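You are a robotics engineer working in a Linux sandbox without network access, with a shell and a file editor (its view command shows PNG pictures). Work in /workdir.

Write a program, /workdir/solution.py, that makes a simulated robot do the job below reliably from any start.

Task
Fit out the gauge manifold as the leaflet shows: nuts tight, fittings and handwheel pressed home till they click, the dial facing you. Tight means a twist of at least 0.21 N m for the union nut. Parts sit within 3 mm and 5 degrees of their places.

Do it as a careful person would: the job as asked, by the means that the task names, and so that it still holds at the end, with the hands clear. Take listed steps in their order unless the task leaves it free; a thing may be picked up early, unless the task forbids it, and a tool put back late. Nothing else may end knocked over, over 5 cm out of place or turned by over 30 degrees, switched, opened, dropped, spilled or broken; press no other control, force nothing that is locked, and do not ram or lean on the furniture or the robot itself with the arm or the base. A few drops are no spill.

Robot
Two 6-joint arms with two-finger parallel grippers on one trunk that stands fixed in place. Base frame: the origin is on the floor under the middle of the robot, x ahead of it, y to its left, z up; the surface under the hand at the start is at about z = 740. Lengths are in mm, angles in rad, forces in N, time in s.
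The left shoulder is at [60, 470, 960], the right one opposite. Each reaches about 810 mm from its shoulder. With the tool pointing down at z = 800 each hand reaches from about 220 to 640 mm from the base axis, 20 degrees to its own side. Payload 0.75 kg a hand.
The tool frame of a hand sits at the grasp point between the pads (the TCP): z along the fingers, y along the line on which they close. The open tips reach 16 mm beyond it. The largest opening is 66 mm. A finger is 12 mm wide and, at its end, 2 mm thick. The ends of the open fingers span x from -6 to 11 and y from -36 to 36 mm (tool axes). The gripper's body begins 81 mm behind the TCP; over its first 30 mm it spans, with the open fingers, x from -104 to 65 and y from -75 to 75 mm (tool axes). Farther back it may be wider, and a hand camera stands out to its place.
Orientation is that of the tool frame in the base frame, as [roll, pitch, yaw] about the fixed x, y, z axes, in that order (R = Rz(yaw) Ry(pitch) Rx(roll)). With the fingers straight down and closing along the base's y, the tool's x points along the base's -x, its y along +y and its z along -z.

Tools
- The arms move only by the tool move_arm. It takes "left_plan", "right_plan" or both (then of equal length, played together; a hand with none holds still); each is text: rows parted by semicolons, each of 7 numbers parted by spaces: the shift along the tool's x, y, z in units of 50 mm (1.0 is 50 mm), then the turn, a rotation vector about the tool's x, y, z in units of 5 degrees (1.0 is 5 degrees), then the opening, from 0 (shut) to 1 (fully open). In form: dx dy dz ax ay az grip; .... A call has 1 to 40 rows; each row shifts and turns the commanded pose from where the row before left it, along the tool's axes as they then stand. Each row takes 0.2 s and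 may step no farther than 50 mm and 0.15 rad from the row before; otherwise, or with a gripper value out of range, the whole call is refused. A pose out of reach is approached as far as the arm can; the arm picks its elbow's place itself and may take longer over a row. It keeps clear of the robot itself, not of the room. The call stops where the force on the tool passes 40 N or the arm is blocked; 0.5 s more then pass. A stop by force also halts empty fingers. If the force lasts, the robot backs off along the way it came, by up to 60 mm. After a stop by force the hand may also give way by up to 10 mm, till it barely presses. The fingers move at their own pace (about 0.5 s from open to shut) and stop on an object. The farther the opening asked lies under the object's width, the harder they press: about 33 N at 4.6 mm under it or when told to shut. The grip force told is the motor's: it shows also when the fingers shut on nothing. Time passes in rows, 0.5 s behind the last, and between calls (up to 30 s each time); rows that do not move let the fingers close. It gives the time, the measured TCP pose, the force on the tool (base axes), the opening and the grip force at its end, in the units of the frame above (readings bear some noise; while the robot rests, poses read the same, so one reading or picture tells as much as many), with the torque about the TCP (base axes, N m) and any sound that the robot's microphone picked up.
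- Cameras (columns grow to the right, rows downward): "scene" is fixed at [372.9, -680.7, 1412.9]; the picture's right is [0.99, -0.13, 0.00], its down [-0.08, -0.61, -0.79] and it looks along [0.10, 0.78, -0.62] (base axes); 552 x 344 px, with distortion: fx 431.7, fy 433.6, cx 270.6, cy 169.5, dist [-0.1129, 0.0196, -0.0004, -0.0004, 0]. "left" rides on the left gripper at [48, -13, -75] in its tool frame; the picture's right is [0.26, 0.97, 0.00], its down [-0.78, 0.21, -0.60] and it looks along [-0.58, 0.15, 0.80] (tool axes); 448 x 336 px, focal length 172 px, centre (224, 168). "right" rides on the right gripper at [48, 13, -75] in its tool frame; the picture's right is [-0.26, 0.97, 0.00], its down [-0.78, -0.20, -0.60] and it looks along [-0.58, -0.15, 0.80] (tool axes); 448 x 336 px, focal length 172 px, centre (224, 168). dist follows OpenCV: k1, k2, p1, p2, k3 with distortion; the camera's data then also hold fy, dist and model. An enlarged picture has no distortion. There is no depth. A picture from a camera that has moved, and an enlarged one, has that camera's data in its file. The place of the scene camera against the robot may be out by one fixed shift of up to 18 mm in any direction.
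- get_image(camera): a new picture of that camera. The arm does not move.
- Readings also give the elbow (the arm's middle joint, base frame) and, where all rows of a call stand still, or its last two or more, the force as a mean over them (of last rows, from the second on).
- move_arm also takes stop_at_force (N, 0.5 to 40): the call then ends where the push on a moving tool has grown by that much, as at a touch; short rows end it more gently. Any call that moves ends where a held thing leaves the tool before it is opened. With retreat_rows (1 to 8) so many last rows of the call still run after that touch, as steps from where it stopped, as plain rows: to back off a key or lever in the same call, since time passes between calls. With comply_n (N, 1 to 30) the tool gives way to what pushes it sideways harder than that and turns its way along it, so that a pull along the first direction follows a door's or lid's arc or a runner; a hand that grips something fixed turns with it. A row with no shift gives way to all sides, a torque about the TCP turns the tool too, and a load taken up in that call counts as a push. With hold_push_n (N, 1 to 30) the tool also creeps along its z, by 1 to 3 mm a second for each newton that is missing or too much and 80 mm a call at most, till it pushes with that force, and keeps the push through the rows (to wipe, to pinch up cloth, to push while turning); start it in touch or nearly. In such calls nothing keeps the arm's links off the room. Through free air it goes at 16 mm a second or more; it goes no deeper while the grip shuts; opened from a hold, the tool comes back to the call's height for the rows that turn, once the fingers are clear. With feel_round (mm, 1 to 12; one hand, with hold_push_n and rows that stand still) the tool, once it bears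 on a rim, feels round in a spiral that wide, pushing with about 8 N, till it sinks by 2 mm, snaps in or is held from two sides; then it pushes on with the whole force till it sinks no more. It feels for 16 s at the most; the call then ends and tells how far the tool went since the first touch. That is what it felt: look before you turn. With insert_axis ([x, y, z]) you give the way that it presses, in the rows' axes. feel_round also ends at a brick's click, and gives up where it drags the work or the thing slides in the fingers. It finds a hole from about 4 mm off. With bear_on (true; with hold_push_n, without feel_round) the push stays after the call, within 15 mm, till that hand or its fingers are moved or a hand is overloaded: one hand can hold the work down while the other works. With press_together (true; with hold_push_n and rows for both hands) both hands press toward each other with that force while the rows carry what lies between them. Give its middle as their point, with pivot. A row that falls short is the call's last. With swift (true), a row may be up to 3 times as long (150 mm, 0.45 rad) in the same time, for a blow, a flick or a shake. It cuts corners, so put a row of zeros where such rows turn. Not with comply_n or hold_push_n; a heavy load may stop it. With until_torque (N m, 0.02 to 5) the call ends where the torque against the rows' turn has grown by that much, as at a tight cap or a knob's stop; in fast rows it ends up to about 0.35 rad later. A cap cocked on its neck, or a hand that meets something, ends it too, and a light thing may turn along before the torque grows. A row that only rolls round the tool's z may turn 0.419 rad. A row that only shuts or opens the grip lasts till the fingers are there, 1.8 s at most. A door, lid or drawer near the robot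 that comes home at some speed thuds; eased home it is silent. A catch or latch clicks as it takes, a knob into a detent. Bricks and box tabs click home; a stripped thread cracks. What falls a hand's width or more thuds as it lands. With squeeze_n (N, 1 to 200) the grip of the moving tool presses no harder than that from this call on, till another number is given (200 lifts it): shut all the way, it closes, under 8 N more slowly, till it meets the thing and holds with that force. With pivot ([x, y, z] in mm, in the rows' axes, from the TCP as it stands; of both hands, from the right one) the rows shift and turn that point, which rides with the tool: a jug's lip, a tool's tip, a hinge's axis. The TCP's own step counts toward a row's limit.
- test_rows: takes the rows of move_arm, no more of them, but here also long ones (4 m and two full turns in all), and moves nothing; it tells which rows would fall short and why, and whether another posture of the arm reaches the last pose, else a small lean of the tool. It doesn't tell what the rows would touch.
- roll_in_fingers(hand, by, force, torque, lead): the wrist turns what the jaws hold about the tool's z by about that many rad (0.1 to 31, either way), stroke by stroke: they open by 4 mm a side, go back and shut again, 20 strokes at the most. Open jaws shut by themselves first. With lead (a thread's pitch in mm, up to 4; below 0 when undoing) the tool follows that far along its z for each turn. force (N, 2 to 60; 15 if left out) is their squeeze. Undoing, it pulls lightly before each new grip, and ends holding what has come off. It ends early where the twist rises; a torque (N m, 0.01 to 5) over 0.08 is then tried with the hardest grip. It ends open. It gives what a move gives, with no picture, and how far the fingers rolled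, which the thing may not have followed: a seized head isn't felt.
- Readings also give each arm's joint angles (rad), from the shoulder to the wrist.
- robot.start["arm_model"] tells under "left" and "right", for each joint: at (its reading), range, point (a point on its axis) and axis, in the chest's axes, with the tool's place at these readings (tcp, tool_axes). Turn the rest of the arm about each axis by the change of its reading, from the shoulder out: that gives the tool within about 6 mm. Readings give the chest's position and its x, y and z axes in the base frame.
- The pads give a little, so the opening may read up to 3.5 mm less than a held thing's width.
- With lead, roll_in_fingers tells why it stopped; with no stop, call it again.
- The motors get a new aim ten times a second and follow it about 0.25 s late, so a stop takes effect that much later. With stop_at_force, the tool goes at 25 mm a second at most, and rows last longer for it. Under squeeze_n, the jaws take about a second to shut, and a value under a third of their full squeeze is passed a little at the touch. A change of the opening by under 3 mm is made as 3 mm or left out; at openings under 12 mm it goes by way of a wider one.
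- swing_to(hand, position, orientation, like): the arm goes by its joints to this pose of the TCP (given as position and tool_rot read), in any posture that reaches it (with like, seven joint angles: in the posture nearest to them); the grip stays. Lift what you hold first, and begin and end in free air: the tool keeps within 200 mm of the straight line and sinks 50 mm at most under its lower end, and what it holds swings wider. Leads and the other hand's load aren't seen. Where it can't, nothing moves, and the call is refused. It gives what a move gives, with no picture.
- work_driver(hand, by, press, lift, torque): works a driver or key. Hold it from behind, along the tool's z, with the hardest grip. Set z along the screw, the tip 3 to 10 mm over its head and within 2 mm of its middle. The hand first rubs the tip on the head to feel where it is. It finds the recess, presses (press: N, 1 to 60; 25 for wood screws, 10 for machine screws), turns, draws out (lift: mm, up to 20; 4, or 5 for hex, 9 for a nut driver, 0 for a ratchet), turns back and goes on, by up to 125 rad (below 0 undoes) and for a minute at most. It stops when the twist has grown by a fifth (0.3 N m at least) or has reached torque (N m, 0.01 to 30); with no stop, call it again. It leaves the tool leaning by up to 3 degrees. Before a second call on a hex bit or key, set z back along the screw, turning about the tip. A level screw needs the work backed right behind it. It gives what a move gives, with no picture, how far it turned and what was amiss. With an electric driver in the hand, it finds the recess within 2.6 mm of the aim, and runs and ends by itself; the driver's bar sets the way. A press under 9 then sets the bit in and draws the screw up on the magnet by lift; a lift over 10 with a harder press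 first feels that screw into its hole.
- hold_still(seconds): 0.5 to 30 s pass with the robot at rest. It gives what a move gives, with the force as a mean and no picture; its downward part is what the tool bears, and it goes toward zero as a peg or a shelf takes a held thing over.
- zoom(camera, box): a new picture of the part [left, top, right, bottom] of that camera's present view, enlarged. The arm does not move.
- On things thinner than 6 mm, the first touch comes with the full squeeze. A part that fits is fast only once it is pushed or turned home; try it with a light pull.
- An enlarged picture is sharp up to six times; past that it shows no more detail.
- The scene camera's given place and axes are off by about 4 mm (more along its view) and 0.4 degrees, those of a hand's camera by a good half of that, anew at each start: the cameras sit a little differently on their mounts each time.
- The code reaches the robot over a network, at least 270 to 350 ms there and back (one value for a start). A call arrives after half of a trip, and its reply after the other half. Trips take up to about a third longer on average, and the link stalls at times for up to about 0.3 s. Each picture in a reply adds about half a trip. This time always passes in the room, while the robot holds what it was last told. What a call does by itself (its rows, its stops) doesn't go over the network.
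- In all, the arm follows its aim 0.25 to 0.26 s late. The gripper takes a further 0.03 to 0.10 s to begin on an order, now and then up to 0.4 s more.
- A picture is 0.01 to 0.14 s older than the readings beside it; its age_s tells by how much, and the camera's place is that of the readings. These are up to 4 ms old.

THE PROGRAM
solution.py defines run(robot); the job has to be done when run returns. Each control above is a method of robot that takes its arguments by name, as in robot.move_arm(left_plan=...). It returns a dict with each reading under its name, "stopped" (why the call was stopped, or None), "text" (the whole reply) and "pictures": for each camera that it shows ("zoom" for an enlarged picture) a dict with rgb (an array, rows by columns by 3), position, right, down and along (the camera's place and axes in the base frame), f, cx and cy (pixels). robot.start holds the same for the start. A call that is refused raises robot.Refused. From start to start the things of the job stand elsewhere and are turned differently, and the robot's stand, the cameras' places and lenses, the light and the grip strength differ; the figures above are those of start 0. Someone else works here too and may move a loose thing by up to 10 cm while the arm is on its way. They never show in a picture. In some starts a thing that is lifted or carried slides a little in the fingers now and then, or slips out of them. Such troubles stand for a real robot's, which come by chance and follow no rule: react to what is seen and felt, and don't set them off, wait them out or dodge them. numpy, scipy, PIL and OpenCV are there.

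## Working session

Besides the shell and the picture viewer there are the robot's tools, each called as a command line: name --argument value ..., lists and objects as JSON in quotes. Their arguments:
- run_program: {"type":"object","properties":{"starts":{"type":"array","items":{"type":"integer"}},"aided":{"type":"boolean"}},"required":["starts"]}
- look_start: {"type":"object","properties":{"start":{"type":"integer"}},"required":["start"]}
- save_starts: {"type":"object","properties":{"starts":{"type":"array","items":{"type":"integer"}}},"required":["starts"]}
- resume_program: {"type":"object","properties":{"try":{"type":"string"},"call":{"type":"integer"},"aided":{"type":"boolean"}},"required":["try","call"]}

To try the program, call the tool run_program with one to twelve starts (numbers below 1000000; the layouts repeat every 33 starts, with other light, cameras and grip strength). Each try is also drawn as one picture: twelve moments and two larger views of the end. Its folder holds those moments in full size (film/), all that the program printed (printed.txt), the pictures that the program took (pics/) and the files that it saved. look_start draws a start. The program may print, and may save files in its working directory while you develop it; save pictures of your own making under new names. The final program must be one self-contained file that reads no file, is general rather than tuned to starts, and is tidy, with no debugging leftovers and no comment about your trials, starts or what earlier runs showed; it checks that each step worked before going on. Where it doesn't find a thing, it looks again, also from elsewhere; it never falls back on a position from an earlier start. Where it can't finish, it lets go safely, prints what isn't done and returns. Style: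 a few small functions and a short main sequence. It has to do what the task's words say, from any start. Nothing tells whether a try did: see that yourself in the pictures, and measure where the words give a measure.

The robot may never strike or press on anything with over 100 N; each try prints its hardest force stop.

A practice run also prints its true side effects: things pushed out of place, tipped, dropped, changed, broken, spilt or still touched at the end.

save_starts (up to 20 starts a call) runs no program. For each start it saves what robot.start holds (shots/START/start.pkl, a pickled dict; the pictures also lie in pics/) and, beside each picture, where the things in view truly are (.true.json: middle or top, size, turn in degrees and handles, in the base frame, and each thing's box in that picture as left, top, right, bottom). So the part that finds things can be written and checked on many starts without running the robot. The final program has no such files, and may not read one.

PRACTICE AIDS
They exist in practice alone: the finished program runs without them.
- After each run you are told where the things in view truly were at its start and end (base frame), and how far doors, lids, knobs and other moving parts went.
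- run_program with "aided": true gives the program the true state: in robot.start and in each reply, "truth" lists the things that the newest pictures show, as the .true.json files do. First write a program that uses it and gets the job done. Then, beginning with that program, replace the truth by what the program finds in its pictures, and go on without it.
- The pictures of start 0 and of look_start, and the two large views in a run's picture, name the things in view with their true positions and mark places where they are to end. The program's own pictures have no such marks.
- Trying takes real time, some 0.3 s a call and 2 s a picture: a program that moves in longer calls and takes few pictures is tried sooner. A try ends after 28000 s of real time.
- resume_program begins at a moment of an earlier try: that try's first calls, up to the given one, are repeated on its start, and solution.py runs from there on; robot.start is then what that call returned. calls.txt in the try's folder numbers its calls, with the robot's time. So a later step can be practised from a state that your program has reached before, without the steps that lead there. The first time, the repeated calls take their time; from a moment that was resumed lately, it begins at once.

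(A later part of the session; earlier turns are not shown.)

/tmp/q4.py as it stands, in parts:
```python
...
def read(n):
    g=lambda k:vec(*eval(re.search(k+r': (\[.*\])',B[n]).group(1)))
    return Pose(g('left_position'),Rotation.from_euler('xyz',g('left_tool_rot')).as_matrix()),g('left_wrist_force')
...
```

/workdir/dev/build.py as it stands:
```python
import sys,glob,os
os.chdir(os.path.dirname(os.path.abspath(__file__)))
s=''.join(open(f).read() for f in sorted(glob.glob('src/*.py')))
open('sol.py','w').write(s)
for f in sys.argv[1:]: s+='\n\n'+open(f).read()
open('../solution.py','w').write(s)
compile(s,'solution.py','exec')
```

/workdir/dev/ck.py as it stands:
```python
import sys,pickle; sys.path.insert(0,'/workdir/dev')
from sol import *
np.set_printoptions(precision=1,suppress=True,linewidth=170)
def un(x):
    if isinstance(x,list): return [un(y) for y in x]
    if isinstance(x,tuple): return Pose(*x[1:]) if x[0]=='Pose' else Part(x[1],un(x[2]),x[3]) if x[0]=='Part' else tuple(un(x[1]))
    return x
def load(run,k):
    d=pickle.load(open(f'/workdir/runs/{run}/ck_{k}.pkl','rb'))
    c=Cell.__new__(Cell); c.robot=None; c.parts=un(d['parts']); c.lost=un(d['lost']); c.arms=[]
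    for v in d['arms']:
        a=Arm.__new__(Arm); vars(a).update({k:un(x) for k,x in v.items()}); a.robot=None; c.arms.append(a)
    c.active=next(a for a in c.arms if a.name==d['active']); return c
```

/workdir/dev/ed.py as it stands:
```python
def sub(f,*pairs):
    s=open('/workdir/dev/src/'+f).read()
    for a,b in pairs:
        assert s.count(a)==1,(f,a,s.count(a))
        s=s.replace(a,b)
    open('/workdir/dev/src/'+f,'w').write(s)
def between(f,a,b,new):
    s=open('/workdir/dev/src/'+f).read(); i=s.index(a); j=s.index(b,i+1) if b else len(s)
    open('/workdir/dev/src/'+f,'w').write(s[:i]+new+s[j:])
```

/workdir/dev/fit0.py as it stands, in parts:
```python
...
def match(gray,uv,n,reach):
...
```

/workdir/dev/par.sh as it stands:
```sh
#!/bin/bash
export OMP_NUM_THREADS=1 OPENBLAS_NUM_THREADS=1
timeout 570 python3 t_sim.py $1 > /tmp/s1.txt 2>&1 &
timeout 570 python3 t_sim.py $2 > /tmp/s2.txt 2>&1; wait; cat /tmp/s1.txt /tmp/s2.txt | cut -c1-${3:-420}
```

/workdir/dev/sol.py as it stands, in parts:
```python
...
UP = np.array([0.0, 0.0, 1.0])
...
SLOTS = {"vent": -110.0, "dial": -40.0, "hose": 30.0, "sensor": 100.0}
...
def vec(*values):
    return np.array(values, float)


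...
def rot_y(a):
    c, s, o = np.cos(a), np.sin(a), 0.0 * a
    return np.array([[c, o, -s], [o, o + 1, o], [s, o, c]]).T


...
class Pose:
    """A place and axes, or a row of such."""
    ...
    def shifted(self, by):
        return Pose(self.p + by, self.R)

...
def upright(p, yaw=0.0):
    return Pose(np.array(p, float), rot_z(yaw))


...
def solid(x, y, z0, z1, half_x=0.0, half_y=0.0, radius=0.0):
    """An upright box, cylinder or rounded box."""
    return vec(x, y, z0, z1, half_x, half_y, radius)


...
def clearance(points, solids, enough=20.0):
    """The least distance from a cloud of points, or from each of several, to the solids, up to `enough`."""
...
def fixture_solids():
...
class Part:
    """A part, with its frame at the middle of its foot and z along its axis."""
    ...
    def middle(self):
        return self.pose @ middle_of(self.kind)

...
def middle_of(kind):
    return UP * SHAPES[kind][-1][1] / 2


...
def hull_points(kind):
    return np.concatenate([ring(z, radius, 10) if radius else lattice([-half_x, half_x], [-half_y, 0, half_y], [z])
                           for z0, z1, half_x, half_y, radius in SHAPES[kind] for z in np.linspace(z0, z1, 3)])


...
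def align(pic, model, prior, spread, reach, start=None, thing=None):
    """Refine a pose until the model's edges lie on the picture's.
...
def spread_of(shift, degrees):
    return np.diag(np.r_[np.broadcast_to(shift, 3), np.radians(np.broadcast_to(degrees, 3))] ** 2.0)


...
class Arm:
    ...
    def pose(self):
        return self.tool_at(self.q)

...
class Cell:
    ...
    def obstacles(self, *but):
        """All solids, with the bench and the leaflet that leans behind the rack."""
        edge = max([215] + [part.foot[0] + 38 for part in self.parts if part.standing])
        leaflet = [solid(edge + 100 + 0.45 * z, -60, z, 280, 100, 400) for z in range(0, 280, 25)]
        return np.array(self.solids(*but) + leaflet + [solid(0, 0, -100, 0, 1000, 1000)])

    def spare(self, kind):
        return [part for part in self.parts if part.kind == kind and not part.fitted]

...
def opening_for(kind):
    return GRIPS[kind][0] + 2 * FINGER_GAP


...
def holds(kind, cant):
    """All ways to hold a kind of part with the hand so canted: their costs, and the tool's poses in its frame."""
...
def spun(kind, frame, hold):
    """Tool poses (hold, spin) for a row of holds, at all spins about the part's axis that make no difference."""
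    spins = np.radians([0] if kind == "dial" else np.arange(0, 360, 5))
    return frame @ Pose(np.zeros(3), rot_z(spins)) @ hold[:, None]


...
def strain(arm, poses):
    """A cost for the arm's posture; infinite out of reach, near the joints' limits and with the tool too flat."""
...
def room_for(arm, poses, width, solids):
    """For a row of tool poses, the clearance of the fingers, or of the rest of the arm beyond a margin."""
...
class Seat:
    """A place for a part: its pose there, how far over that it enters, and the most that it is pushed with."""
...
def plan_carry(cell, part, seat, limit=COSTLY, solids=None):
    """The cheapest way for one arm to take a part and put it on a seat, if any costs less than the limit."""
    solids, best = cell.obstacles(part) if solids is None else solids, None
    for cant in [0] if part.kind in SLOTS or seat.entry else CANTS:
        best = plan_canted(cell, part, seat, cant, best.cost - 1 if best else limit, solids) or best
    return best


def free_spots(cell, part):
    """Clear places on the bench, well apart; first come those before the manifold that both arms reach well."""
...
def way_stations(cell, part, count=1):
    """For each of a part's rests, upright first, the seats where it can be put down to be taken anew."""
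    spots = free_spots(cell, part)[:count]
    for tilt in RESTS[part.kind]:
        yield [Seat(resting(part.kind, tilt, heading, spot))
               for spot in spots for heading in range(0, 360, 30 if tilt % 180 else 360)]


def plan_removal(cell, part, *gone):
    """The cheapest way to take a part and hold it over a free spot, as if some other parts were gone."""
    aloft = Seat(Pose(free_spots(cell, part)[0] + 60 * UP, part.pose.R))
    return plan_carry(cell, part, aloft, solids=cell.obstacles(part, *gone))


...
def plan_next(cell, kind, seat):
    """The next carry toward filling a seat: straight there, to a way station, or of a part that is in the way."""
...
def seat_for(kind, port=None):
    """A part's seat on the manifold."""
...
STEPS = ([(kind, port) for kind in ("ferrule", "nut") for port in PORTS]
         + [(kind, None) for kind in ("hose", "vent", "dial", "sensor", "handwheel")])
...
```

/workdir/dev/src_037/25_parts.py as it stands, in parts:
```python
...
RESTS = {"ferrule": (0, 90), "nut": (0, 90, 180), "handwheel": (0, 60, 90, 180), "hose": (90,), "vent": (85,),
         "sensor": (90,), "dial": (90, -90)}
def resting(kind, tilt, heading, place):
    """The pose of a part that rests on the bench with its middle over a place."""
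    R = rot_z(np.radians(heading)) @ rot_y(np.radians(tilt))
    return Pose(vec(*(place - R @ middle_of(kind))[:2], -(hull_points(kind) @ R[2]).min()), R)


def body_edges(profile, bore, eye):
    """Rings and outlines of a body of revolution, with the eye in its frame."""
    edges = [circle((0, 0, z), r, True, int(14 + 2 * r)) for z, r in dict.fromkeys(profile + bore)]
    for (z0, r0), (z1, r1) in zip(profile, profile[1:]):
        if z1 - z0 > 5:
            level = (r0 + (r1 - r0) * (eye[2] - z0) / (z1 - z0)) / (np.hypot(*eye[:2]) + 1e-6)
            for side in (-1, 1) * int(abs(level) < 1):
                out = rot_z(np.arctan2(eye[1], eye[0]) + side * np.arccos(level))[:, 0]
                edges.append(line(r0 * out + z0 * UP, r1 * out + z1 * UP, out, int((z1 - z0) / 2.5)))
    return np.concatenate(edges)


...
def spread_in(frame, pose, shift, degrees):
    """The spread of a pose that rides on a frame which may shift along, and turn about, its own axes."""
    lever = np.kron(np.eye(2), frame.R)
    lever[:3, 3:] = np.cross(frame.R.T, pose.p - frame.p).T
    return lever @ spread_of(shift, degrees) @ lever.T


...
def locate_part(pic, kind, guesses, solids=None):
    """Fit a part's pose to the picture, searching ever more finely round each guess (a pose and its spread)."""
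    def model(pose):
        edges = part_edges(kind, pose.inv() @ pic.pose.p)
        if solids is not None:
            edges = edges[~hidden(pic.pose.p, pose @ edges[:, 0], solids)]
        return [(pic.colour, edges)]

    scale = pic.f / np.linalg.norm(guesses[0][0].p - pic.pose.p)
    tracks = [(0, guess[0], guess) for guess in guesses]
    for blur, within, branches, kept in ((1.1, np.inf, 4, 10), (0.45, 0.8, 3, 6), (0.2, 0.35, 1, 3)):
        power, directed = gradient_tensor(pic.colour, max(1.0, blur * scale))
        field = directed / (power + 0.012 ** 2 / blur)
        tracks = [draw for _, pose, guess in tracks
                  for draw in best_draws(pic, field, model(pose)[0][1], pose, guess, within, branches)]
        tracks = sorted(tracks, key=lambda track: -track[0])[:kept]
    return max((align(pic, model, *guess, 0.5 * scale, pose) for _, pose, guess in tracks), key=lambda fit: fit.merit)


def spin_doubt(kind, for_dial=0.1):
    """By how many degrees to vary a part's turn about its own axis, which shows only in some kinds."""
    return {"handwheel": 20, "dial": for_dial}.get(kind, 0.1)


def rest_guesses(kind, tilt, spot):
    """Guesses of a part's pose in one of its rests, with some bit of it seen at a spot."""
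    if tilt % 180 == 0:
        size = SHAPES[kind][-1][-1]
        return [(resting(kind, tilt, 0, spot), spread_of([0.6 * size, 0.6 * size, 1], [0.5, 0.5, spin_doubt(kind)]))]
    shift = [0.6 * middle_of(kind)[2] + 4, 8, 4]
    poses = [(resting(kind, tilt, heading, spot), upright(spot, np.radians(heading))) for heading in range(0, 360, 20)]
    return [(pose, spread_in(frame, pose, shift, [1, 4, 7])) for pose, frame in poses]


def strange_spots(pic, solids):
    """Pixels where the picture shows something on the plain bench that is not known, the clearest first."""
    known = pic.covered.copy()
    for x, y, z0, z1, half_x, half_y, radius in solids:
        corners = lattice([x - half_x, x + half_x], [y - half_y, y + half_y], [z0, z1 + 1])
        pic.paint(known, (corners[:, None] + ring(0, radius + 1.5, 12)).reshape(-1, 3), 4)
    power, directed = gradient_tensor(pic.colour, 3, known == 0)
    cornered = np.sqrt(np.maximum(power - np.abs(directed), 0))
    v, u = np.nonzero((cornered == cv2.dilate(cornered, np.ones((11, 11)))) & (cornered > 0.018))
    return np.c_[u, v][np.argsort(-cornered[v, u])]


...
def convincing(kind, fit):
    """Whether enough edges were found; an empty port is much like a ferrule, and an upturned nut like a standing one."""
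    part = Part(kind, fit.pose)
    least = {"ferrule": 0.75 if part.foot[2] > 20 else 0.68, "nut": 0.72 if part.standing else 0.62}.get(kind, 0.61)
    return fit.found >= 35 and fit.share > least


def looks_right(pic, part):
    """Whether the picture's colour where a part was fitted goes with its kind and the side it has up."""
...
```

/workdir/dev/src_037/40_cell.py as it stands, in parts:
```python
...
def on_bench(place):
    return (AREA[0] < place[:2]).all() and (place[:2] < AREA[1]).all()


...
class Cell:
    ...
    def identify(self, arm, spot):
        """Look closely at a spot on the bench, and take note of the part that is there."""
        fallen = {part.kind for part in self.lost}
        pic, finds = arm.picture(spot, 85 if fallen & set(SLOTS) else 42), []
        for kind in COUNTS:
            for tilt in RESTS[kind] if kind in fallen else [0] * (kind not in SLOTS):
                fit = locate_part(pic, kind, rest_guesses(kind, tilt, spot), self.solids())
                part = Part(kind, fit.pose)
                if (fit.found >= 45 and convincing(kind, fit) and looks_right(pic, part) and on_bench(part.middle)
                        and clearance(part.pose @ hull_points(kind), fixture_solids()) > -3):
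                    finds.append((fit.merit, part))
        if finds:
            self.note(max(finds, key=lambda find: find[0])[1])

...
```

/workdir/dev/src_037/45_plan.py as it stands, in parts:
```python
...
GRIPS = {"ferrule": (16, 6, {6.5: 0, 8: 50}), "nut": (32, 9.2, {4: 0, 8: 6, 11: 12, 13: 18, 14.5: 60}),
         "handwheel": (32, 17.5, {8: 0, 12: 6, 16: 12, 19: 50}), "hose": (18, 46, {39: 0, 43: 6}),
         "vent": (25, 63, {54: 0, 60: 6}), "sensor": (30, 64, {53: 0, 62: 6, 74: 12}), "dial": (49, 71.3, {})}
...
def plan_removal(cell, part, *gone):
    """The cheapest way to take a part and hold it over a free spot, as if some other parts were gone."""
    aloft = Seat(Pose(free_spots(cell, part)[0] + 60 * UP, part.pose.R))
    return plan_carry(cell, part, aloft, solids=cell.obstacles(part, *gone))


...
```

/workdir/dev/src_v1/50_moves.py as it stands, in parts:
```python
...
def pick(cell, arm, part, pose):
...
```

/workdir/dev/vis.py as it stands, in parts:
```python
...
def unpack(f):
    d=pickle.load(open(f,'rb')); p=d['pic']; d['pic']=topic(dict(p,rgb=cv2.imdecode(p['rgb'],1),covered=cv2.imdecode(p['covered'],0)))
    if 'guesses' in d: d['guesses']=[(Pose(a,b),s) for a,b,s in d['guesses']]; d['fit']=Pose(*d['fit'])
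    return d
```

```bash
cd /workdir/dev; cat > t_drop.py <<'E'
from ck import *
import glob,time
CASES=[('132',11,983),('136',10,861),('140',9,980),('140',10,1022),('142',10,842),('144',8,721),('144',11,901),('146',8,692),('146',10,842),('147',8,674),('149',8,691)]
def case(st,k,n):
    c=load('038_start'+st,k); kind=STEPS[k][0]
    d=pickle.load(open(glob.glob(f'/workdir/runs/038_start{st}/looks/{n:04d}_spot_*.pkl')[0],'rb'))
    p=c.spare(kind)[0]; p.pose=Pose(*d['fit']); return c,p
if __name__=='__main__':
  for cs in CASES:
    c,p=case(*cs); t=time.time(); ax=p.pose.R[:,2]
    rem=plan_removal(c,p); fixed=plan_carry(c,p,Seat(Pose(free_spots(c,p)[0]+60*UP,p.pose.R)),solids=np.array(fixture_solids()+[solid(0,0,-100,0,1000,1000)]))
    bare=plan_carry(c,p,Seat(Pose(free_spots(c,p)[0]+60*UP,p.pose.R)),solids=np.array([solid(0,0,-100,0,1000,1000)]))
    on=[(round(np.degrees(np.arctan2(*s.pose.R[1::-1,2]))),round(s.pose.R[2,0]),round(k.cost)) for ss in way_stations(c,p) for s in ss if (k:=plan_carry(c,Part(p.kind,s.pose),seat_for(p.kind),solids=c.obstacles(p)))]
    print(cs[0],p.kind,'M',c.arms[0].manifold.p[:2].round(),'mid',p.middle[:2].round(),'head %.0f'%np.degrees(np.arctan2(ax[1],ax[0])),'face %.0f'%-p.pose.R[2,0],'dist',[round(np.hypot(*(p.middle-a.shoulder)[:2])) for a in c.arms],'removal',rem and round(rem.cost),'fixture only',fixed and round(fixed.cost),'bare',bare and round(bare.cost),'onward',on,'%.0fs'%(time.time()-t))
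E
python3 t_drop.py
```

```text
132 sensor M [451. -13.] mid [192. 106.] head 75 face 1 dist [692, 824] removal None fixture only 105 bare 105 onward [(0, -1, 61), (30, -1, 55), (60, -1, 54), (90, -1, 52), (120, -1, 50), (150, -1, 52), (180, -1, 53), (-150, -1, 54), (-120, -1, 51), (-90, -1, 53), (-60, -1, 50), (-30, -1, 55)] 2s
136 dial M [470.  67.] mid [ 45. -44.] head 72 face 1 dist [643, 652] removal None fixture only None bare None onward [(30, -1, 70), (60, -1, 69), (90, -1, 75), (120, -1, 84), (180, -1, 84), (-150, -1, 79), (-120, -1, 92), (-30, -1, 117), (60, 1, 83), (90, 1, 80), (120, 1, 89)] 1s
140 vent M [527.  60.] mid [186. -51.] head -49 face 1 dist [789, 794] removal None fixture only None bare None onward [(0, -1, 70), (30, -1, 56), (60, -1, 47), (90, -1, 49), (120, -1, 48), (150, -1, 50), (180, -1, 51), (-150, -1, 51), (-120, -1, 48), (-90, -1, 48), (-60, -1, 47), (-30, -1, 57)] 1s
140 dial M [527.  60.] mid [51. 55.] head -94 face -1 dist [618, 767] removal None fixture only None bare None onward [(30, -1, 85), (60, -1, 67), (90, -1, 72), (120, -1, 82), (150, -1, 76), (180, -1, 72), (-150, -1, 76), (-120, -1, 92), (90, 1, 120), (120, 1, 110)] 1s
142 dial M [449.  -9.] mid [ 69. -32.] head 115 face 1 dist [685, 646] removal None fixture only None bare None onward [(0, -1, 94), (30, -1, 69), (60, -1, 67), (90, -1, 75), (120, -1, 78), (150, -1, 75), (180, -1, 75), (-150, -1, 79), (-120, -1, 93), (-90, -1, 102), (-60, -1, 97), (-30, -1, 90), (60, 1, 112), (90, 1, 87), (120, 1, 95)] 1s
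144 hose M [508.  12.] mid [205.  71.] head -63 face 1 dist [765, 856] removal None fixture only None bare None onward [(0, -1, 103), (30, -1, 68), (60, -1, 52), (90, -1, 53), (120, -1, 58), (150, -1, 53), (180, -1, 53), (-150, -1, 52), (-120, -1, 50), (-90, -1, 53), (-60, -1, 54), (-30, -1, 65)] 1s
144 sensor M [508.  12.] mid [160.  85.] head -49 face 1 dist [719, 832] removal None fixture only None bare None onward [(0, -1, 75), (30, -1, 59), (60, -1, 54), (90, -1, 53), (120, -1, 50), (150, -1, 52), (180, -1, 54), (-150, -1, 52), (-120, -1, 52), (-90, -1, 51), (-60, -1, 50), (-30, -1, 62)] 1s
146 hose M [464.  11.] mid [211.  15.] head -71 face 1 dist [764, 777] removal None fixture only None bare None onward [(0, -1, 56), (30, -1, 56), (60, -1, 51), (90, -1, 56), (120, -1, 68), (150, -1, 56), (180, -1, 56), (-150, -1, 52), (-120, -1, 50), (-90, -1, 51), (-60, -1, 54), (-30, -1, 59)] 1s
146 dial M [464.  11.] mid [213. -76.] head 111 face -1 dist [822, 726] removal None fixture only None bare None onward [(0, -1, 78), (30, -1, 66), (60, -1, 67), (90, -1, 75), (120, -1, 85), (180, -1, 81), (-150, -1, 75), (-120, -1, 74), (-90, -1, 82), (-60, -1, 92), (-30, -1, 88), (-90, 1, 139), (60, 1, 99), (90, 1, 89), (120, 1, 94)] 1s
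147 hose M [459. -43.] mid [39.  9.] head 80 face 1 dist [678, 612] removal None fixture only None bare 64 onward [(0, -1, 68), (30, -1, 59), (60, -1, 56), (90, -1, 57), (120, -1, 65), (150, -1, 54), (180, -1, 53), (-150, -1, 52), (-120, -1, 49), (-90, -1, 52), (-60, -1, 53), (-30, -1, 54)] 1s
149 hose M [451. -58.] mid [ 83. -46.] head -99 face 1 dist [743, 613] removal None fixture only None bare 60 onward [(0, -1, 63), (30, -1, 62), (60, -1, 56), (90, -1, 56), (120, -1, 58), (150, -1, 54), (180, -1, 53), (-150, -1, 52), (-120, -1, 49), (-90, -1, 52), (-60, -1, 53), (-30, -1, 54)] 1s
```

```bash
cd /workdir/dev; cat lk.py; ls ../runs/038_start139/looks | sed -n '/^068/,/^075/p' | grep jpg | tr '\n' ' ' | cut -c1-900; python3 lk.py 4 0.7 038_start139:701,735,738,743 038_start133:750,757,808,813
```

```text
import sys,glob,cv2
sys.path.insert(0,'/workdir/dev'); from plot import grid
# lk.py cols scale run:n,n,n-m ...
ims=[]; s=float(sys.argv[2])
for a in sys.argv[3:]:
    run,ns=a.split(':'); F=sorted(glob.glob(f'/workdir/runs/{run}/looks/*.jpg'))
    for n in ns.split(','):
        if n[0].isdigit(): lo,hi=(list(map(int,n.split('-')))*2)[:2]; sel=[f for f in F if lo<=int(f.split('/')[-1][:4])<=hi]
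        else: sel=[f for f in F if n in f.split('/')[-1]]
        ims+=[cv2.resize(cv2.imread(f),(int(448*s),int(336*s)),interpolation=cv2.INTER_AREA) for f in sel]
grid(ims,int(sys.argv[1]),'/tmp/a.png')
0680_hand_hose.jpg 0686_look_hose.jpg 0687_look_hose.jpg 0688_spot_hose.jpg 0689_spot_handwheel.jpg 0690_spot_hose.jpg 0691_spot_ferrule.jpg 0692_spot_nut.jpg 0698_look_hose.jpg 0699_look_hose.jpg 0700_spot_hose.jpg 0701_spot_hose.jpg 0702_spot_hose.jpg 0705_look_hose.jpg 0706_look_hose.jpg 0707_spot_hose.jpg 0708_spot_hose.jpg 0709_spot_handwheel.jpg 0710_spot_hose.jpg 0711_spot_hose.jpg 0712_spot_hose.jpg 0715_spot_handwheel.jpg 0716_spot_handwheel.jpg 0717_spot_handwheel.jpg 0718_spot_hose.jpg 0719_spot_hose.jpg 0720_spot_handwheel.jpg 0721_spot_hose.jpg 0724_look_hose.jpg 0725_look_hose.jpg 0726_spot_hose.jpg 0727_spot_hose.jpg 0728_spot_handwheel.jpg 0731_look_hose.jpg 0732_look_hose.jpg 0733_spot_hose.jpg 0734_spot_hose.jpg 0735_spot_hose.jpg 0736_spot_hose.jpg 0737_spot_hose.jpg 0738_spot_hose.jpg 0741_look_hose.jpg 0742_spot_hose.jpg 0743_spot_hose.jpg 0744_spot_ferrule.jpg 0750_
```

View /tmp/a.png

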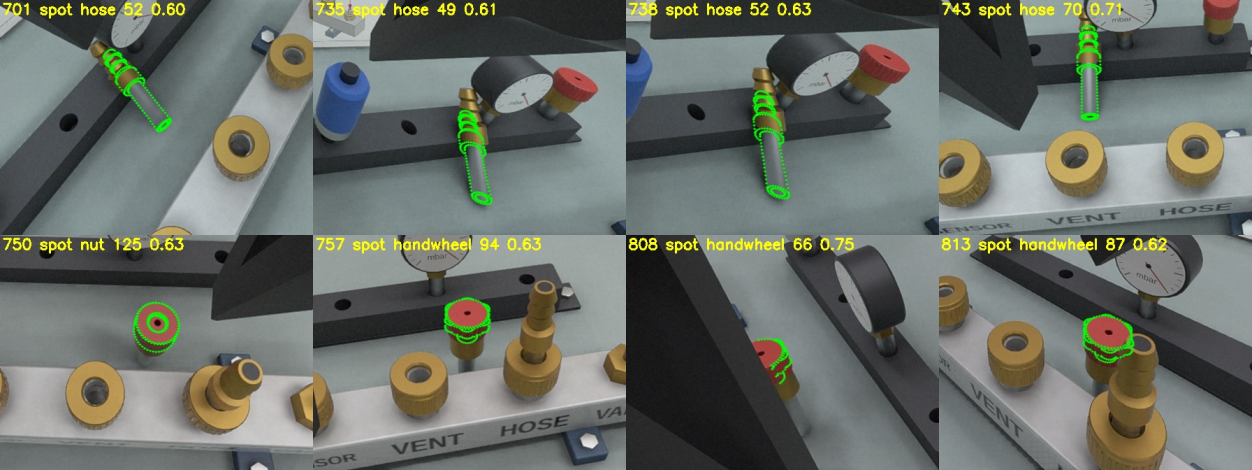

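```bash
cd /workdir/dev; cat vis.py | head -40; cat > /tmp/e.py <<'E'
from ed import *
sub('25_parts.py',
('''def body_edges(profile, bore, eye):''','''def grounded(kind, pose, eye, highest=0.0):
    """A part's pose, slid along the line of sight till its lowest point is on the bench or no higher than given."""
    sight, low = pose @ middle_of(kind) - eye, (pose @ hull_points(kind))[:, 2].min()
    return pose.shifted(sight / sight[2] * (np.clip(low, 0, highest) - low))


def body_edges(profile, bore, eye):'''),
('''    return max((align(pic, model, *guess, 0.5 * scale, pose) for _, pose, guess in tracks), key=lambda fit: fit.merit)
''','''    fit = max((align(pic, model, *guess, 0.5 * scale, pose) for _, pose, guess in tracks), key=lambda fit: fit.merit)
    fit.pose = grounded(kind, fit.pose, pic.pose.p, np.inf)
    return fit
'''))
between('25_parts.py','def rest_guesses','def strange_spots','''def locate_standing(pic, kind, tilt, spot, solids):
    """Fit a part that stands on either end, with some bit of it seen in line with a spot on the bench."""
    size, sight = 0.3 * GRIPS[kind][0], (pic.pose.p - spot) / (pic.pose.p - spot)[2]
    spread = spread_of([size, size, 1], [0.5, 0.5, spin_doubt(kind, 12)])
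    guesses = [(resting(kind, tilt, heading, spot + sight * (z - spot[2])), spread)
               for z in np.arange(10, 2 * middle_of(kind)[2], 25)
               for heading in range(0, 360, 30 if kind == "dial" else 360)]
    return locate_part(pic, kind, guesses, solids)


def locate_lying(pic, kind, tilt, spot, solids):
    """Fit a part that lies with some bit of it at a spot on the bench; a fitting may have either end propped up."""
    middle, shift = middle_of(kind), [0.6 * middle_of(kind)[2] + 4, 8, 4]
    poses = [(resting(kind, tilt, heading, spot), upright(spot, np.radians(heading))) for heading in range(0, 360, 20)]
    fit = locate_part(pic, kind, [(pose, spread_in(frame, pose, shift, [1, 4, 7])) for pose, frame in poses], solids)
    if kind not in SLOTS:
        return fit
    poses = [grounded(kind, fit.pose @ Pose(middle, rot_y(lean)) @ upright(-middle), pic.pose.p)
             for lean in np.radians(range(-36, 37, 12))]
    return locate_part(pic, kind, [(pose, spread_in(pose @ upright(middle), pose, [1.5, 4, 5], [8, 5, 0.1]))
                                   for pose in poses], solids)


''')
sub('40_cell.py',
('''            for tilt in RESTS[kind] if kind in fallen else [0] * (kind not in SLOTS):
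                fit = locate_part(pic, kind, rest_guesses(kind, tilt, spot), self.solids())
''','''            for tilt in {0, *RESTS[kind]} if kind in fallen else [0] * (kind not in SLOTS):
                fit = (locate_lying if tilt % 180 else locate_standing)(pic, kind, tilt, spot, self.solids())
'''))
sub('45_plan.py',
('''    """The cheapest way to take a part and hold it over a free spot, as if some other parts were gone."""
    aloft = Seat(Pose(free_spots(cell, part)[0] + 60 * UP, part.pose.R))
''','''    """The cheapest way to take a part and hold it aloft, as if some other parts were gone."""
    aloft = Seat(Pose(part.foot * [0.5, 1, 1] + 130 * UP, part.pose.R))
'''))
E
PYTHONPATH=. python3 /tmp/e.py; python3 build.py
cat > t_spot.py <<'E'
"""re-run identify on saved spot pictures: t_spot.py run kind from to"""
from ck import *
import glob,re,time,vis
def spots(run,kind,lo,hi):
    for l in open(f'/workdir/runs/{run}/log.txt'):
        m=re.match(r'#(\d+) spot \[(.*?)\]',l)
        if m and lo<=int(m.group(1))<=hi:
            d=pickle.load(open(glob.glob(f'/workdir/runs/{run}/looks/{int(m.group(1)):04d}_spot_*.pkl')[0],'rb'))
            yield int(m.group(1)),vec(*eval(m.group(2)),10),vis.unpack(d['pic']),d['solids']
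def ident(pic,kind,spot,solids):
    out=[]
    for tilt in {0,*RESTS[kind]}:
        fit=(locate_lying if tilt%180 else locate_standing)(pic,kind,tilt,spot,solids); part=Part(kind,fit.pose)
        ok=[fit.found>=45,convincing(kind,fit),looks_right(pic,part),on_bench(part.middle),clearance(part.pose@hull_points(kind),fixture_solids())>-3]
        out.append((all(ok),fit.merit,fit,''.join('+' if o else '-' for o in ok)))
    return max(out,key=lambda o:o[:2])
if __name__=='__main__':
    for a in sys.argv[1:]:
        run,kind,lo,hi=a.split(':'); t=time.time(); n_=0; print('==',a)
        for n,spot,pic,solids in spots(run,kind,int(lo),int(hi)):
            ok,_,f,s=ident(pic,kind,spot,solids); n_+=1; ax=f.pose.R[:,2]
            if ok or f.share>.62 and f.found>60: print(n,s,'n%d s%.2f'%(f.found,f.share),'mid',(f.pose@middle_of(kind)).round(1),'tilt %.0f head %.0f yaw %.0f'%(np.degrees(np.arccos(ax[2])),np.degrees(np.arctan2(ax[1],ax[0])),np.degrees(np.arctan2(*f.pose.R[1::-1,0]))),flush=True)
        print(n_,'spots %.0fs'%(time.time()-t))
E
export OMP_NUM_THREADS=1 OPENBLAS_NUM_THREADS=1
timeout 560 python3 t_spot.py 038_start139:hose:683:745 038_start147:hose:655:674 038_start149:hose:684:691 038_start136:dial:844:861 038_start140:dial:1017:1022 038_start142:dial:837:842 > /tmp/s1.txt 2>&1 &
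timeout 560 python3 t_spot.py 038_start133:vent:729:770 038_start136:sensor:540:554 038_start132:vent:762:779 038_start133:dial:900:960 > /tmp/s2.txt 2>&1; wait; cat /tmp/s1.txt /tmp/s2.txt; grep INJECT ../runs/038_start133/log.txt
```

```text
import pickle,cv2,numpy as np,sys
sys.path.insert(0,'/workdir/dev')
from sol import *
import sol
from plot import grid
np.set_printoptions(precision=2,suppress=True,linewidth=170)
def load(run): return [l for l in pickle.load(open(f'/workdir/runs/{run}/log.pkl','rb')) if 'pic' in l]
def topic(d):
    p=Picture(dict(rgb=d['rgb'],f=d['f'],cx=d['centre'][0]+.5,cy=d['centre'][1]+.5,right=d['R'][:,0],down=d['R'][:,1],along=d['R'][:,2],position=d['p']))
    p.covered=d['covered']; return p
def draw(pic,items,text='',s=1.0,crop=None,rot=True):
    im=(255*(pic.rgb[...,::-1]/255.)**0.7).astype(np.uint8); im=cv2.resize(im,None,fx=s,fy=s,interpolation=cv2.INTER_AREA if s<1 else cv2.INTER_CUBIC)
    for kind,pose,col in items:
        e=part_edges(kind,pose.inv()@pic.pose.p); uv=pic.project(pose@e[:,0]); uv=uv[pic.shows(uv)]
        for u,v in (uv+.5)*s-.5: cv2.circle(im,(int(u*16),int(v*16)),14,col,-1,cv2.LINE_AA,4)
    if rot: im=cv2.rotate(im,cv2.ROTATE_180)
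    if crop: im=im[:,int(crop[0]*s):int(crop[1]*s)].copy()
    cv2.putText(im,text,(3,12),0,0.42,(0,255,255)); return im
NAMES={'nozzle':'hose','fitting':'vent','gauge':'dial'}
def kind_of(n): n=n.split()[-1]; return NAMES.get(n,n)
def unpack(f):
    d=pickle.load(open(f,'rb')); p=d['pic']; d['pic']=topic(dict(p,rgb=cv2.imdecode(p['rgb'],1),covered=cv2.imdecode(p['covered'],0)))
    if 'guesses' in d: d['guesses']=[(Pose(a,b),s) for a,b,s in d['guesses']]; d['fit']=Pose(*d['fit'])
    return d
== 038_start139:hose:683:745
Traceback (most recent call last):
  File "/workdir/dev/t_spot.py", line 20, in <module>
    for n,spot,pic,solids in spots(run,kind,int(lo),int(hi)):
                             ~~~~~^^^^^^^^^^^^^^^^^^^^^^^^^^
  File "/workdir/dev/t_spot.py", line 9, in spots
    yield int(m.group(1)),vec(*eval(m.group(2)),10),vis.unpack(d['pic']),d['solids']
                                                    ~~~~~~~~~~^^^^^^^^^^
  File "/workdir/dev/vis.py", line 22, in unpack
    d=pickle.load(open(f,'rb')); p=d['pic']; d['pic']=topic(dict(p,rgb=cv2.imdecode(p['rgb'],1),covered=cv2.imdecode(p['covered'],0)))
                  ~~~~^^^^^^^^
TypeError: expected str, bytes or os.PathLike object, not dict
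== 038_start133:vent:729:770
Traceback (most recent call last):
  File "/workdir/dev/t_spot.py", line 20, in <module>
    for n,spot,pic,solids in spots(run,kind,int(lo),int(hi)):
                             ~~~~~^^^^^^^^^^^^^^^^^^^^^^^^^^
  File "/workdir/dev/t_spot.py", line 9, in spots
    yield int(m.group(1)),vec(*eval(m.group(2)),10),vis.unpack(d['pic']),d['solids']
                                                    ~~~~~~~~~~^^^^^^^^^^
  File "/workdir/dev/vis.py", line 22, in unpack
    d=pickle.load(open(f,'rb')); p=d['pic']; d['pic']=topic(dict(p,rgb=cv2.imdecode(p['rgb'],1),covered=cv2.imdecode(p['covered'],0)))
                  ~~~~^^^^^^^^
TypeError: expected str, bytes or os.PathLike object, not dict
#728 INJECT vent foot [12.3,-24.2,97.0] w 0.0
#899 INJECT dial foot [67.5,33.9,91.7] w 0.0
```

```bash
cd /workdir/dev; python3 - <<'E'
s=open('t_spot.py').read()
s=s.replace("d=pickle.load(open(glob.glob(f'/workdir/runs/{run}/looks/{int(m.group(1)):04d}_spot_*.pkl')[0],'rb'))","d=vis.unpack(glob.glob(f'/workdir/runs/{run}/looks/{int(m.group(1)):04d}_spot_*.pkl')[0])").replace("vis.unpack(d['pic'])","d['pic']")
open('t_spot.py','w').write(s)
E
export OMP_NUM_THREADS=1 OPENBLAS_NUM_THREADS=1
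timeout 560 python3 t_spot.py 038_start139:hose:683:745 038_start147:hose:655:674 038_start149:hose:684:691 038_start136:dial:844:861 038_start140:dial:1017:1022 038_start142:dial:837:842 > /tmp/s1.txt 2>&1 &
timeout 560 python3 t_spot.py 038_start133:vent:729:770 038_start136:sensor:540:554 038_start132:vent:762:779 038_start133:dial:900:960 > /tmp/s2.txt 2>&1; wait; cat /tmp/s1.txt /tmp/s2.txt
```

```text
== 038_start139:hose:683:745
690 +++++ n141 s0.84 mid [ 91.2 -13.   29.3] tilt 51 head -7 yaw -9
727 +++++ n67 s0.64 mid [53.4  3.6  9.5] tilt 86 head -95 yaw -97
734 ++-+- n76 s0.70 mid [113.4 -21.1  33.5] tilt 138 head -45 yaw 150
738 +++++ n116 s0.82 mid [ 94.4 -17.8  33. ] tilt 46 head -9 yaw -32
33 spots 160s
== 038_start147:hose:655:674
674 +++++ n97 s0.71 mid [38.8  6.2  9. ] tilt 90 head 80 yaw -99
10 spots 54s
== 038_start149:hose:684:691
691 +++++ n82 s0.71 mid [ 79.2 -45.8   9. ] tilt 88 head -99 yaw -99
3 spots 16s
== 038_start136:dial:844:861
861 +++++ n154 s0.72 mid [ 44.  -42.1  11.8] tilt 91 head 72 yaw -137
6 spots 68s
== 038_start140:dial:1017:1022
1022 +++++ n111 s0.77 mid [48.3 55.7 12. ] tilt 91 head -92 yaw -93
1 spots 9s
== 038_start142:dial:837:842
842 +++++ n178 s0.82 mid [ 68.1 -31.3  11.2] tilt 90 head 115 yaw -171
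1 spots 11s
== 038_start133:vent:729:770
734 +++++ n99 s0.86 mid [ 38. -48.  35.] tilt 0 head 116 yaw 0
735 +++++ n102 s0.89 mid [ 37.9 -47.5  35. ] tilt 0 head 126 yaw 0
736 +++++ n101 s0.89 mid [ 37.5 -47.   35. ] tilt 0 head 107 yaw 0
737 +++++ n97 s0.87 mid [ 37.2 -46.5  35. ] tilt 0 head 138 yaw 0
745 +++++ n100 s0.88 mid [ 39.  -48.5  35.1] tilt 0 head -48 yaw 0
750 +++++ n97 s0.91 mid [ 39.8 -47.9  35.9] tilt 0 head 102 yaw 0
751 +++++ n99 s0.93 mid [ 40.3 -48.2  36.3] tilt 0 head 111 yaw 0
757 +++++ n88 s0.81 mid [ 39.7 -47.7  35.8] tilt 0 head 145 yaw 0
20 spots 71s
== 038_start136:sensor:540:554
545 ++-++ n102 s0.76 mid [ 79.  112.1  24.9] tilt 105 head 174 yaw -6
553 +++++ n132 s0.74 mid [ 76.6 112.1  26.6] tilt 108 head 175 yaw -3
554 +++++ n126 s0.70 mid [ 76.3 112.   27.1] tilt 109 head 175 yaw -3
3 spots 15s
== 038_start132:vent:762:779
767 ++-++ n91 s0.65 mid [ 35.5 228.   20.7] tilt 98 head 38 yaw -147
779 +++++ n79 s0.79 mid [  45.9 -220.4   12.8] tilt 89 head 57 yaw 55
6 spots 21s
== 038_start133:dial:900:960
910 +++++ n127 s0.77 mid [76.3 11.7 48. ] tilt 0 head -163 yaw 0
923 +++++ n135 s0.78 mid [81.   8.7 48.2] tilt 1 head 142 yaw 0
928 +++++ n105 s0.78 mid [79.1 10.  48. ] tilt 0 head -21 yaw 0
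929 +++++ n101 s0.75 mid [79.1  9.7 48. ] tilt 0 head 10 yaw -0
945 +++++ n192 s0.86 mid [84.3  8.9 49. ] tilt 0 head 78 yaw 0
946 +++++ n196 s0.88 mid [84.5  8.8 49.5] tilt 0 head 81 yaw 0
947 +++++ n177 s0.87 mid [85.1  8.8 49.5] tilt 1 head 62 yaw 0
955 +++++ n167 s0.93 mid [80.6  9.9 48.6] tilt 0 head 144 yaw -0
956 +++++ n158 s0.88 mid [80.7  9.9 49. ] tilt 0 head 151 yaw -0
957 +++++ n159 s0.89 mid [80.8  9.8 49.2] tilt 0 head 140 yaw -0
35 spots 340s
```

```bash
cd /workdir/dev; cat > t_drop2.py <<'E'
from t_spot import *
CASES=[('139',8,690),('147',8,674),('149',8,691),('136',10,861),('140',10,1022),('142',10,842),('133',9,734),('133',10,955),('132',11,983),('136',11,553)]
def desc(k): return '%s %s c%.0f t%.0f/%.0f to %s tilt %.0f'%(k.part.kind,k.arm.name,k.cost,*np.degrees(np.arccos([-k.pick.R[2,2],-k.place.R[2,2]])),k.seat.pose.p.round(),np.degrees(np.arccos(k.seat.pose.R[2,2])))
for st,k,n in CASES[int(sys.argv[1])::2]:
    c=load('038_start'+st,k if (st,n)!=('136',553) else 7); kind=STEPS[k][0]
    (_,spot,pic,solids),=spots('038_start'+st,kind,n,n); p=c.spare(kind)[0]; p.pose=ident(pic,kind,spot,solids)[2].pose
    out=[]; t=time.time(); seat=seat_for(kind)
    try:
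        for i in range(5):
            q=plan_next(c,kind,seat); out.append(desc(q)); q.part.pose=q.seat.pose
            if q.seat is seat: break
    except Failed as e: out.append(str(e))
    print(st,kind,' | '.join(out),'%.0fs'%(time.time()-t),flush=True)
E
export OMP_NUM_THREADS=1 OPENBLAS_NUM_THREADS=1; python3 t_drop2.py 0 > /tmp/s1.txt 2>&1 & python3 t_drop2.py 1 > /tmp/s2.txt 2>&1; wait; cat /tmp/s1.txt /tmp/s2.txt
```

```text
139 hose dial left c138 t44/46 to [-174. -152.   11.] tilt 90 | hose left c66 t17/68 to [  0. -78.  38.] tilt 0 2s
149 hose hose right c106 t30/62 to [  0. -78.  38.] tilt 0 0s
140 dial no arm can get at the dial 0s
133 vent vent left c2 t0/0 to [  0. -12.  38.] tilt 0 0s
132 sensor sensor left c113 t44/66 to [ 0. 54. 38.] tilt 0 0s
147 hose no arm can get at the hose 1s
136 dial no arm can get at the dial 1s
142 dial no arm can get at the dial 0s
133 dial dial left c2 t0/0 to [  0. 120.  38.] tilt 0 0s
136 sensor sensor left c66 t42/66 to [ 0. 54. 38.] tilt 0 0s
```

```bash
cd /workdir/dev; cat > /tmp/t.py <<'E'
from t_spot import *
for st,k,n in [('136',10,861),('140',10,1022),('142',10,842),('147',8,674)]:
    c=load('038_start'+st,k); kind=STEPS[k][0]
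    (_,spot,pic,solids),=spots('038_start'+st,kind,n,n); p=c.spare(kind)[0]; p.pose=ident(pic,kind,spot,solids)[2].pose
    base,hold=holds(kind,0); P=spun(kind,p.pose,hold); P=Pose(P.p.reshape(-1,3),P.R.reshape(-1,3,3))
    for a in c.arms:
        s=strain(a,P); ok=np.nonzero(np.isfinite(s))[0]
        if not len(ok): print(st,a.name,'none'); continue
        ok=ok[np.argsort(s[ok])][:1500]
        R={nm:np.concatenate([room_for(a,P[o],opening_for(kind),S) for o in np.array_split(ok,30) if len(o)]) for nm,S in (('all',c.obstacles(p)),('fix',np.array(fixture_solids()+[solid(0,0,-100,0,1000,1000)])),('bare',np.array([solid(0,0,-100,0,1000,1000)])))}
        i=R['all'].argmax(); print(st,kind,p.middle.round(),a.name,len(ok),{k:round(v.max(),1) for k,v in R.items()},'tilt %.0f'%np.degrees(np.arccos(-P.R[ok[i],2,2])),'strain %.0f'%s[ok[i]])
E
PYTHONPATH=.:$PYTHONPATH python3 /tmp/t.py
```

```text
136 dial [ 44. -42.  12.] left 161 {'all': np.float64(-2.2), 'fix': np.float64(1.0), 'bare': np.float64(2.1)} tilt 28 strain 30
136 dial [ 44. -42.  12.] right 76 {'all': np.float64(-2.7), 'fix': np.float64(-2.3), 'bare': np.float64(2.3)} tilt 33 strain 39
140 dial [48. 56. 12.] left 140 {'all': np.float64(-2.2), 'fix': np.float64(-2.1), 'bare': np.float64(1.7)} tilt 41 strain 27
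140 right none
142 dial [ 68. -31.  11.] left 112 {'all': np.float64(-3.1), 'fix': np.float64(-0.1), 'bare': np.float64(2.1)} tilt 27 strain 29
142 dial [ 68. -31.  11.] right 118 {'all': np.float64(-2.8), 'fix': np.float64(1.0), 'bare': np.float64(2.3)} tilt 39 strain 34
147 hose [39.  6.  9.] left 604 {'all': np.float64(-2.0), 'fix': np.float64(-2.1), 'bare': np.float64(4.0)} tilt 35 strain 42
147 hose [39.  6.  9.] right 201 {'all': np.float64(-2.8), 'fix': np.float64(-2.2), 'bare': np.float64(4.6)} tilt 8 strain 32
```

```bash
cd /workdir/dev; ./par.sh 0-9 10-19 200
```

```text
0 ok [460   0] 20 54s nut[37, -20] r c0 t16/16 r1.8/10.7 s590/507 | dia[110, -40] r c37 t44/44 r6.1/16.2 s529/572
1 ok [410 150] 15 17s fer[224, -36] l c-11 t40/40 r0.5/2.1 s544/533>st
2 ok [460 -50] 29 37s fer[62, 43] r c0 t22/22 r0.7/1.3 s578/451 | dia[110, -40] r c-0 t36/54 r20.0/1.8 s542/539>st
3 ok [460 100] 16 10s dia[110, -40] l c-14 t28/28 r20.0/20.0 s563/384
4 ok [460  50] 15 31s sen[110, 100] l c0 t66/24 r7.1/9.9 s530/438>st | dia[110, -40] l c-20 t32/32 r16.4/20.0 s581/398
5 ok [460   0] 19 14s dia[110, -40] r c37 t44/44 r6.1/16.2 s529/572
6 ok [ 460 -100] 16 17s fer[45, 142] l c0 t10/10 r2.7/6.5 s592/499>st | dia[110, -40] r c15 t24/24 r20.0/20.0 s528/559
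7 ok [460 100] 16 9s dia[110, -40] l c-14 t28/28 r20.0/20.0 s563/384
8 ok [510  50] 15 12s dia[110, -40] l c-37 t44/44 r8.6/16.2 s587/411
9 ok [460   0] 16 19s sen[110, 100] l c0 t66/24 r7.1/9.9 s528/438>st | dia[110, -40] r c37 t44/44 r6.1/16.2 s529/572
10 ok [460   0] 19 40s nut[42, -14] r c0 t20/20 r2.3/9.1 s589/492 | dia[110, -40] r c37 t44/44 r6.1/16.2 s529/572
11 ok [460  50] 17 75s nut[42, -57] r c8 t18/18 r3.4/5.8 s580/473>st | dia[110, -40] l c-20 t32/32 r16.4/20.0 s581/398
12 ok [510   0] 20 14s dia[110, -40] r c52 t56/56 r5.3/5.8 s554/573
13 ok [460   0] 19 18s dia[110, -40] r c37 t44/44 r6.1/16.2 s529/572
14 ok [460   0] 20 10s dia[110, -40] r c37 t44/44 r6.1/16.2 s529/572
15 ok [460 -50] 14 9s dia[110, -40] r c23 t32/32 r18.6/20.0 s531/569
16 ok [460 100] 19 22s nut[179, 42] l c8 t20/20 r1.8/7.5 s592/535>st | dia[110, -40] l c-14 t28/28 r20.0/20.0 s563/384
17 ok [460 -50] 18 15s dia[110, -40] r c23 t32/32 r18.6/20.0 s531/569
18 ok [ 460 -100] 18 11s dia[110, -40] r c17 t24/24 r20.0/20.0 s530/556 | dia[0, 120] l c-14 t20/20 r20.0/20.0 s540/540
19 ok [410 100] 19 36s ven[110, -110] r c0 t42/43 r20.0/7.0 s511/500>st | dia[110, -40] l c-10 t16/16 r20.0/20.0 s564/386
```

```bash
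cd /workdir/dev; cp sol.py /tmp/sol_new.py; cat src_037/*.py > sol.py; ./par.sh "2 4 18" "9 19 11 1" 200; cp /tmp/sol_new.py sol.py
```

```text
2 ok [460 -50] 29 34s fer[62, 43] r c0 t22/22 r0.7/1.3 s578/451 | dia[110, -40] r c-0 t36/54 r20.0/1.8 s542/539>st
4 ok [460  50] 15 31s sen[110, 100] l c0 t66/24 r7.1/9.9 s530/438>st | dia[110, -40] l c-20 t32/32 r16.4/20.0 s581/398
18 ok [ 460 -100] 18 12s dia[110, -40] r c17 t24/24 r20.0/20.0 s530/556 | dia[0, 120] l c-14 t20/20 r20.0/20.0 s540/540
9 ok [460   0] 16 18s sen[110, 100] l c0 t66/24 r7.1/9.9 s528/438>st | dia[110, -40] r c37 t44/44 r6.1/16.2 s529/572
19 ok [410 100] 19 33s ven[110, -110] r c0 t42/43 r20.0/7.0 s511/500>st | dia[110, -40] l c-10 t16/16 r20.0/20.0 s564/386
11 ok [460  50] 17 77s nut[42, -57] r c8 t18/18 r3.4/5.8 s580/473>st | dia[110, -40] l c-20 t32/32 r16.4/20.0 s581/398
1 ok [410 150] 15 16s fer[224, -36] l c-11 t40/40 r0.5/2.1 s544/533>st
```

```bash
cd /workdir/dev; python3 build.py; awk 'length>120{print FILENAME":"FNR": "length": "$0}' src/*.py; python3 -m pyflakes sol.py 2>&1 | head -3; python3 - <<'E'
import ast,re
s=open('sol.py').read(); t=ast.parse(s); names=set()
for n in ast.walk(t):
    if isinstance(n,(ast.FunctionDef,ast.ClassDef)): names.add(n.name)
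    if isinstance(n,ast.Name) and isinstance(n.ctx,ast.Store): names.add(n.id)
    if isinstance(n,ast.Attribute) and isinstance(n.ctx,ast.Store): names.add(n.attr)
    if isinstance(n,ast.alias): names.add(n.asname or n.name)
    if isinstance(n,ast.arg): names.add(n.arg)
print([n for n in names if len(re.findall(r'\b'+re.escape(n)+r'\b',s))<2])
for f in ast.walk(t):
    if isinstance(f,ast.FunctionDef):
        st={n.id for n in ast.walk(f) if isinstance(n,ast.Name) and isinstance(n.ctx,ast.Store)}|{a.arg for a in f.args.args}
        ld={n.id for n in ast.walk(f) if isinstance(n,ast.Name) and isinstance(n.ctx,ast.Load)}
        if st-ld-{'_','self'}: print(f.name,st-ld-{'_','self'})
print(sorted(((f.end_lineno-f.lineno+1,f.name) for f in ast.walk(t) if isinstance(f,ast.FunctionDef)),reverse=True)[:8])
E
```

```text
src/10_geometry.py:144: 121:     bend = np.arccos(np.clip((x * x + y * y + z * z - UPPER_ARM ** 2 - FOREARM ** 2) / (2 * UPPER_ARM * FOREARM), -1, 1))
src/25_parts.py:102: 121:     score = ((field[v, u] * (normal @ [1, -1j]) ** 2).real * pic.shows(uv)).sum(1) - 0.6 * (off @ stiffness * off).sum(1)
src/25_parts.py:179: 121:     """Whether enough edges were found; an empty port is much like a ferrule, and an upturned nut like a standing one."""
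src/30_arm.py:285: 121:         """Command the present pose outright: rows are relative, and a jolt may change the commanded pose unannounced."""
src/40_cell.py:150: 125:                 if part in self.lost and pic.shows(pic.project(pose.p)) and self.look_at(arm, back := Part(part.kind, pose)):
src/50_moves.py:173: 121:     if seat.clicks and not home and cell.inspect(arm, part) and entered(part, seat) and abs(astray(part, seat)[5]) < 2.5:
src/50_moves.py:229: 124:         arm.drive([joints_at(degrees) for degrees in np.linspace(0, span, int(span / 7) + 2)[1:]], push=3, until_torque=0.3)
src/60_main.py:62: 124:         print(f"Stopped: {reason}. Not done:", ", ".join(f"{kind} ({port} port)" if port else kind for kind, port in steps))
python3.13: No module named pyflakes
['__matmul__', '__getitem__']
rim_hold {'x'}
[(36, 'align'), (28, 'take_hold'), (24, 'screw'), (21, 'search'), (20, 'route'), (20, 'plan_canted'), (19, 'locate_part'), (19, 'guess_manifold')]
```

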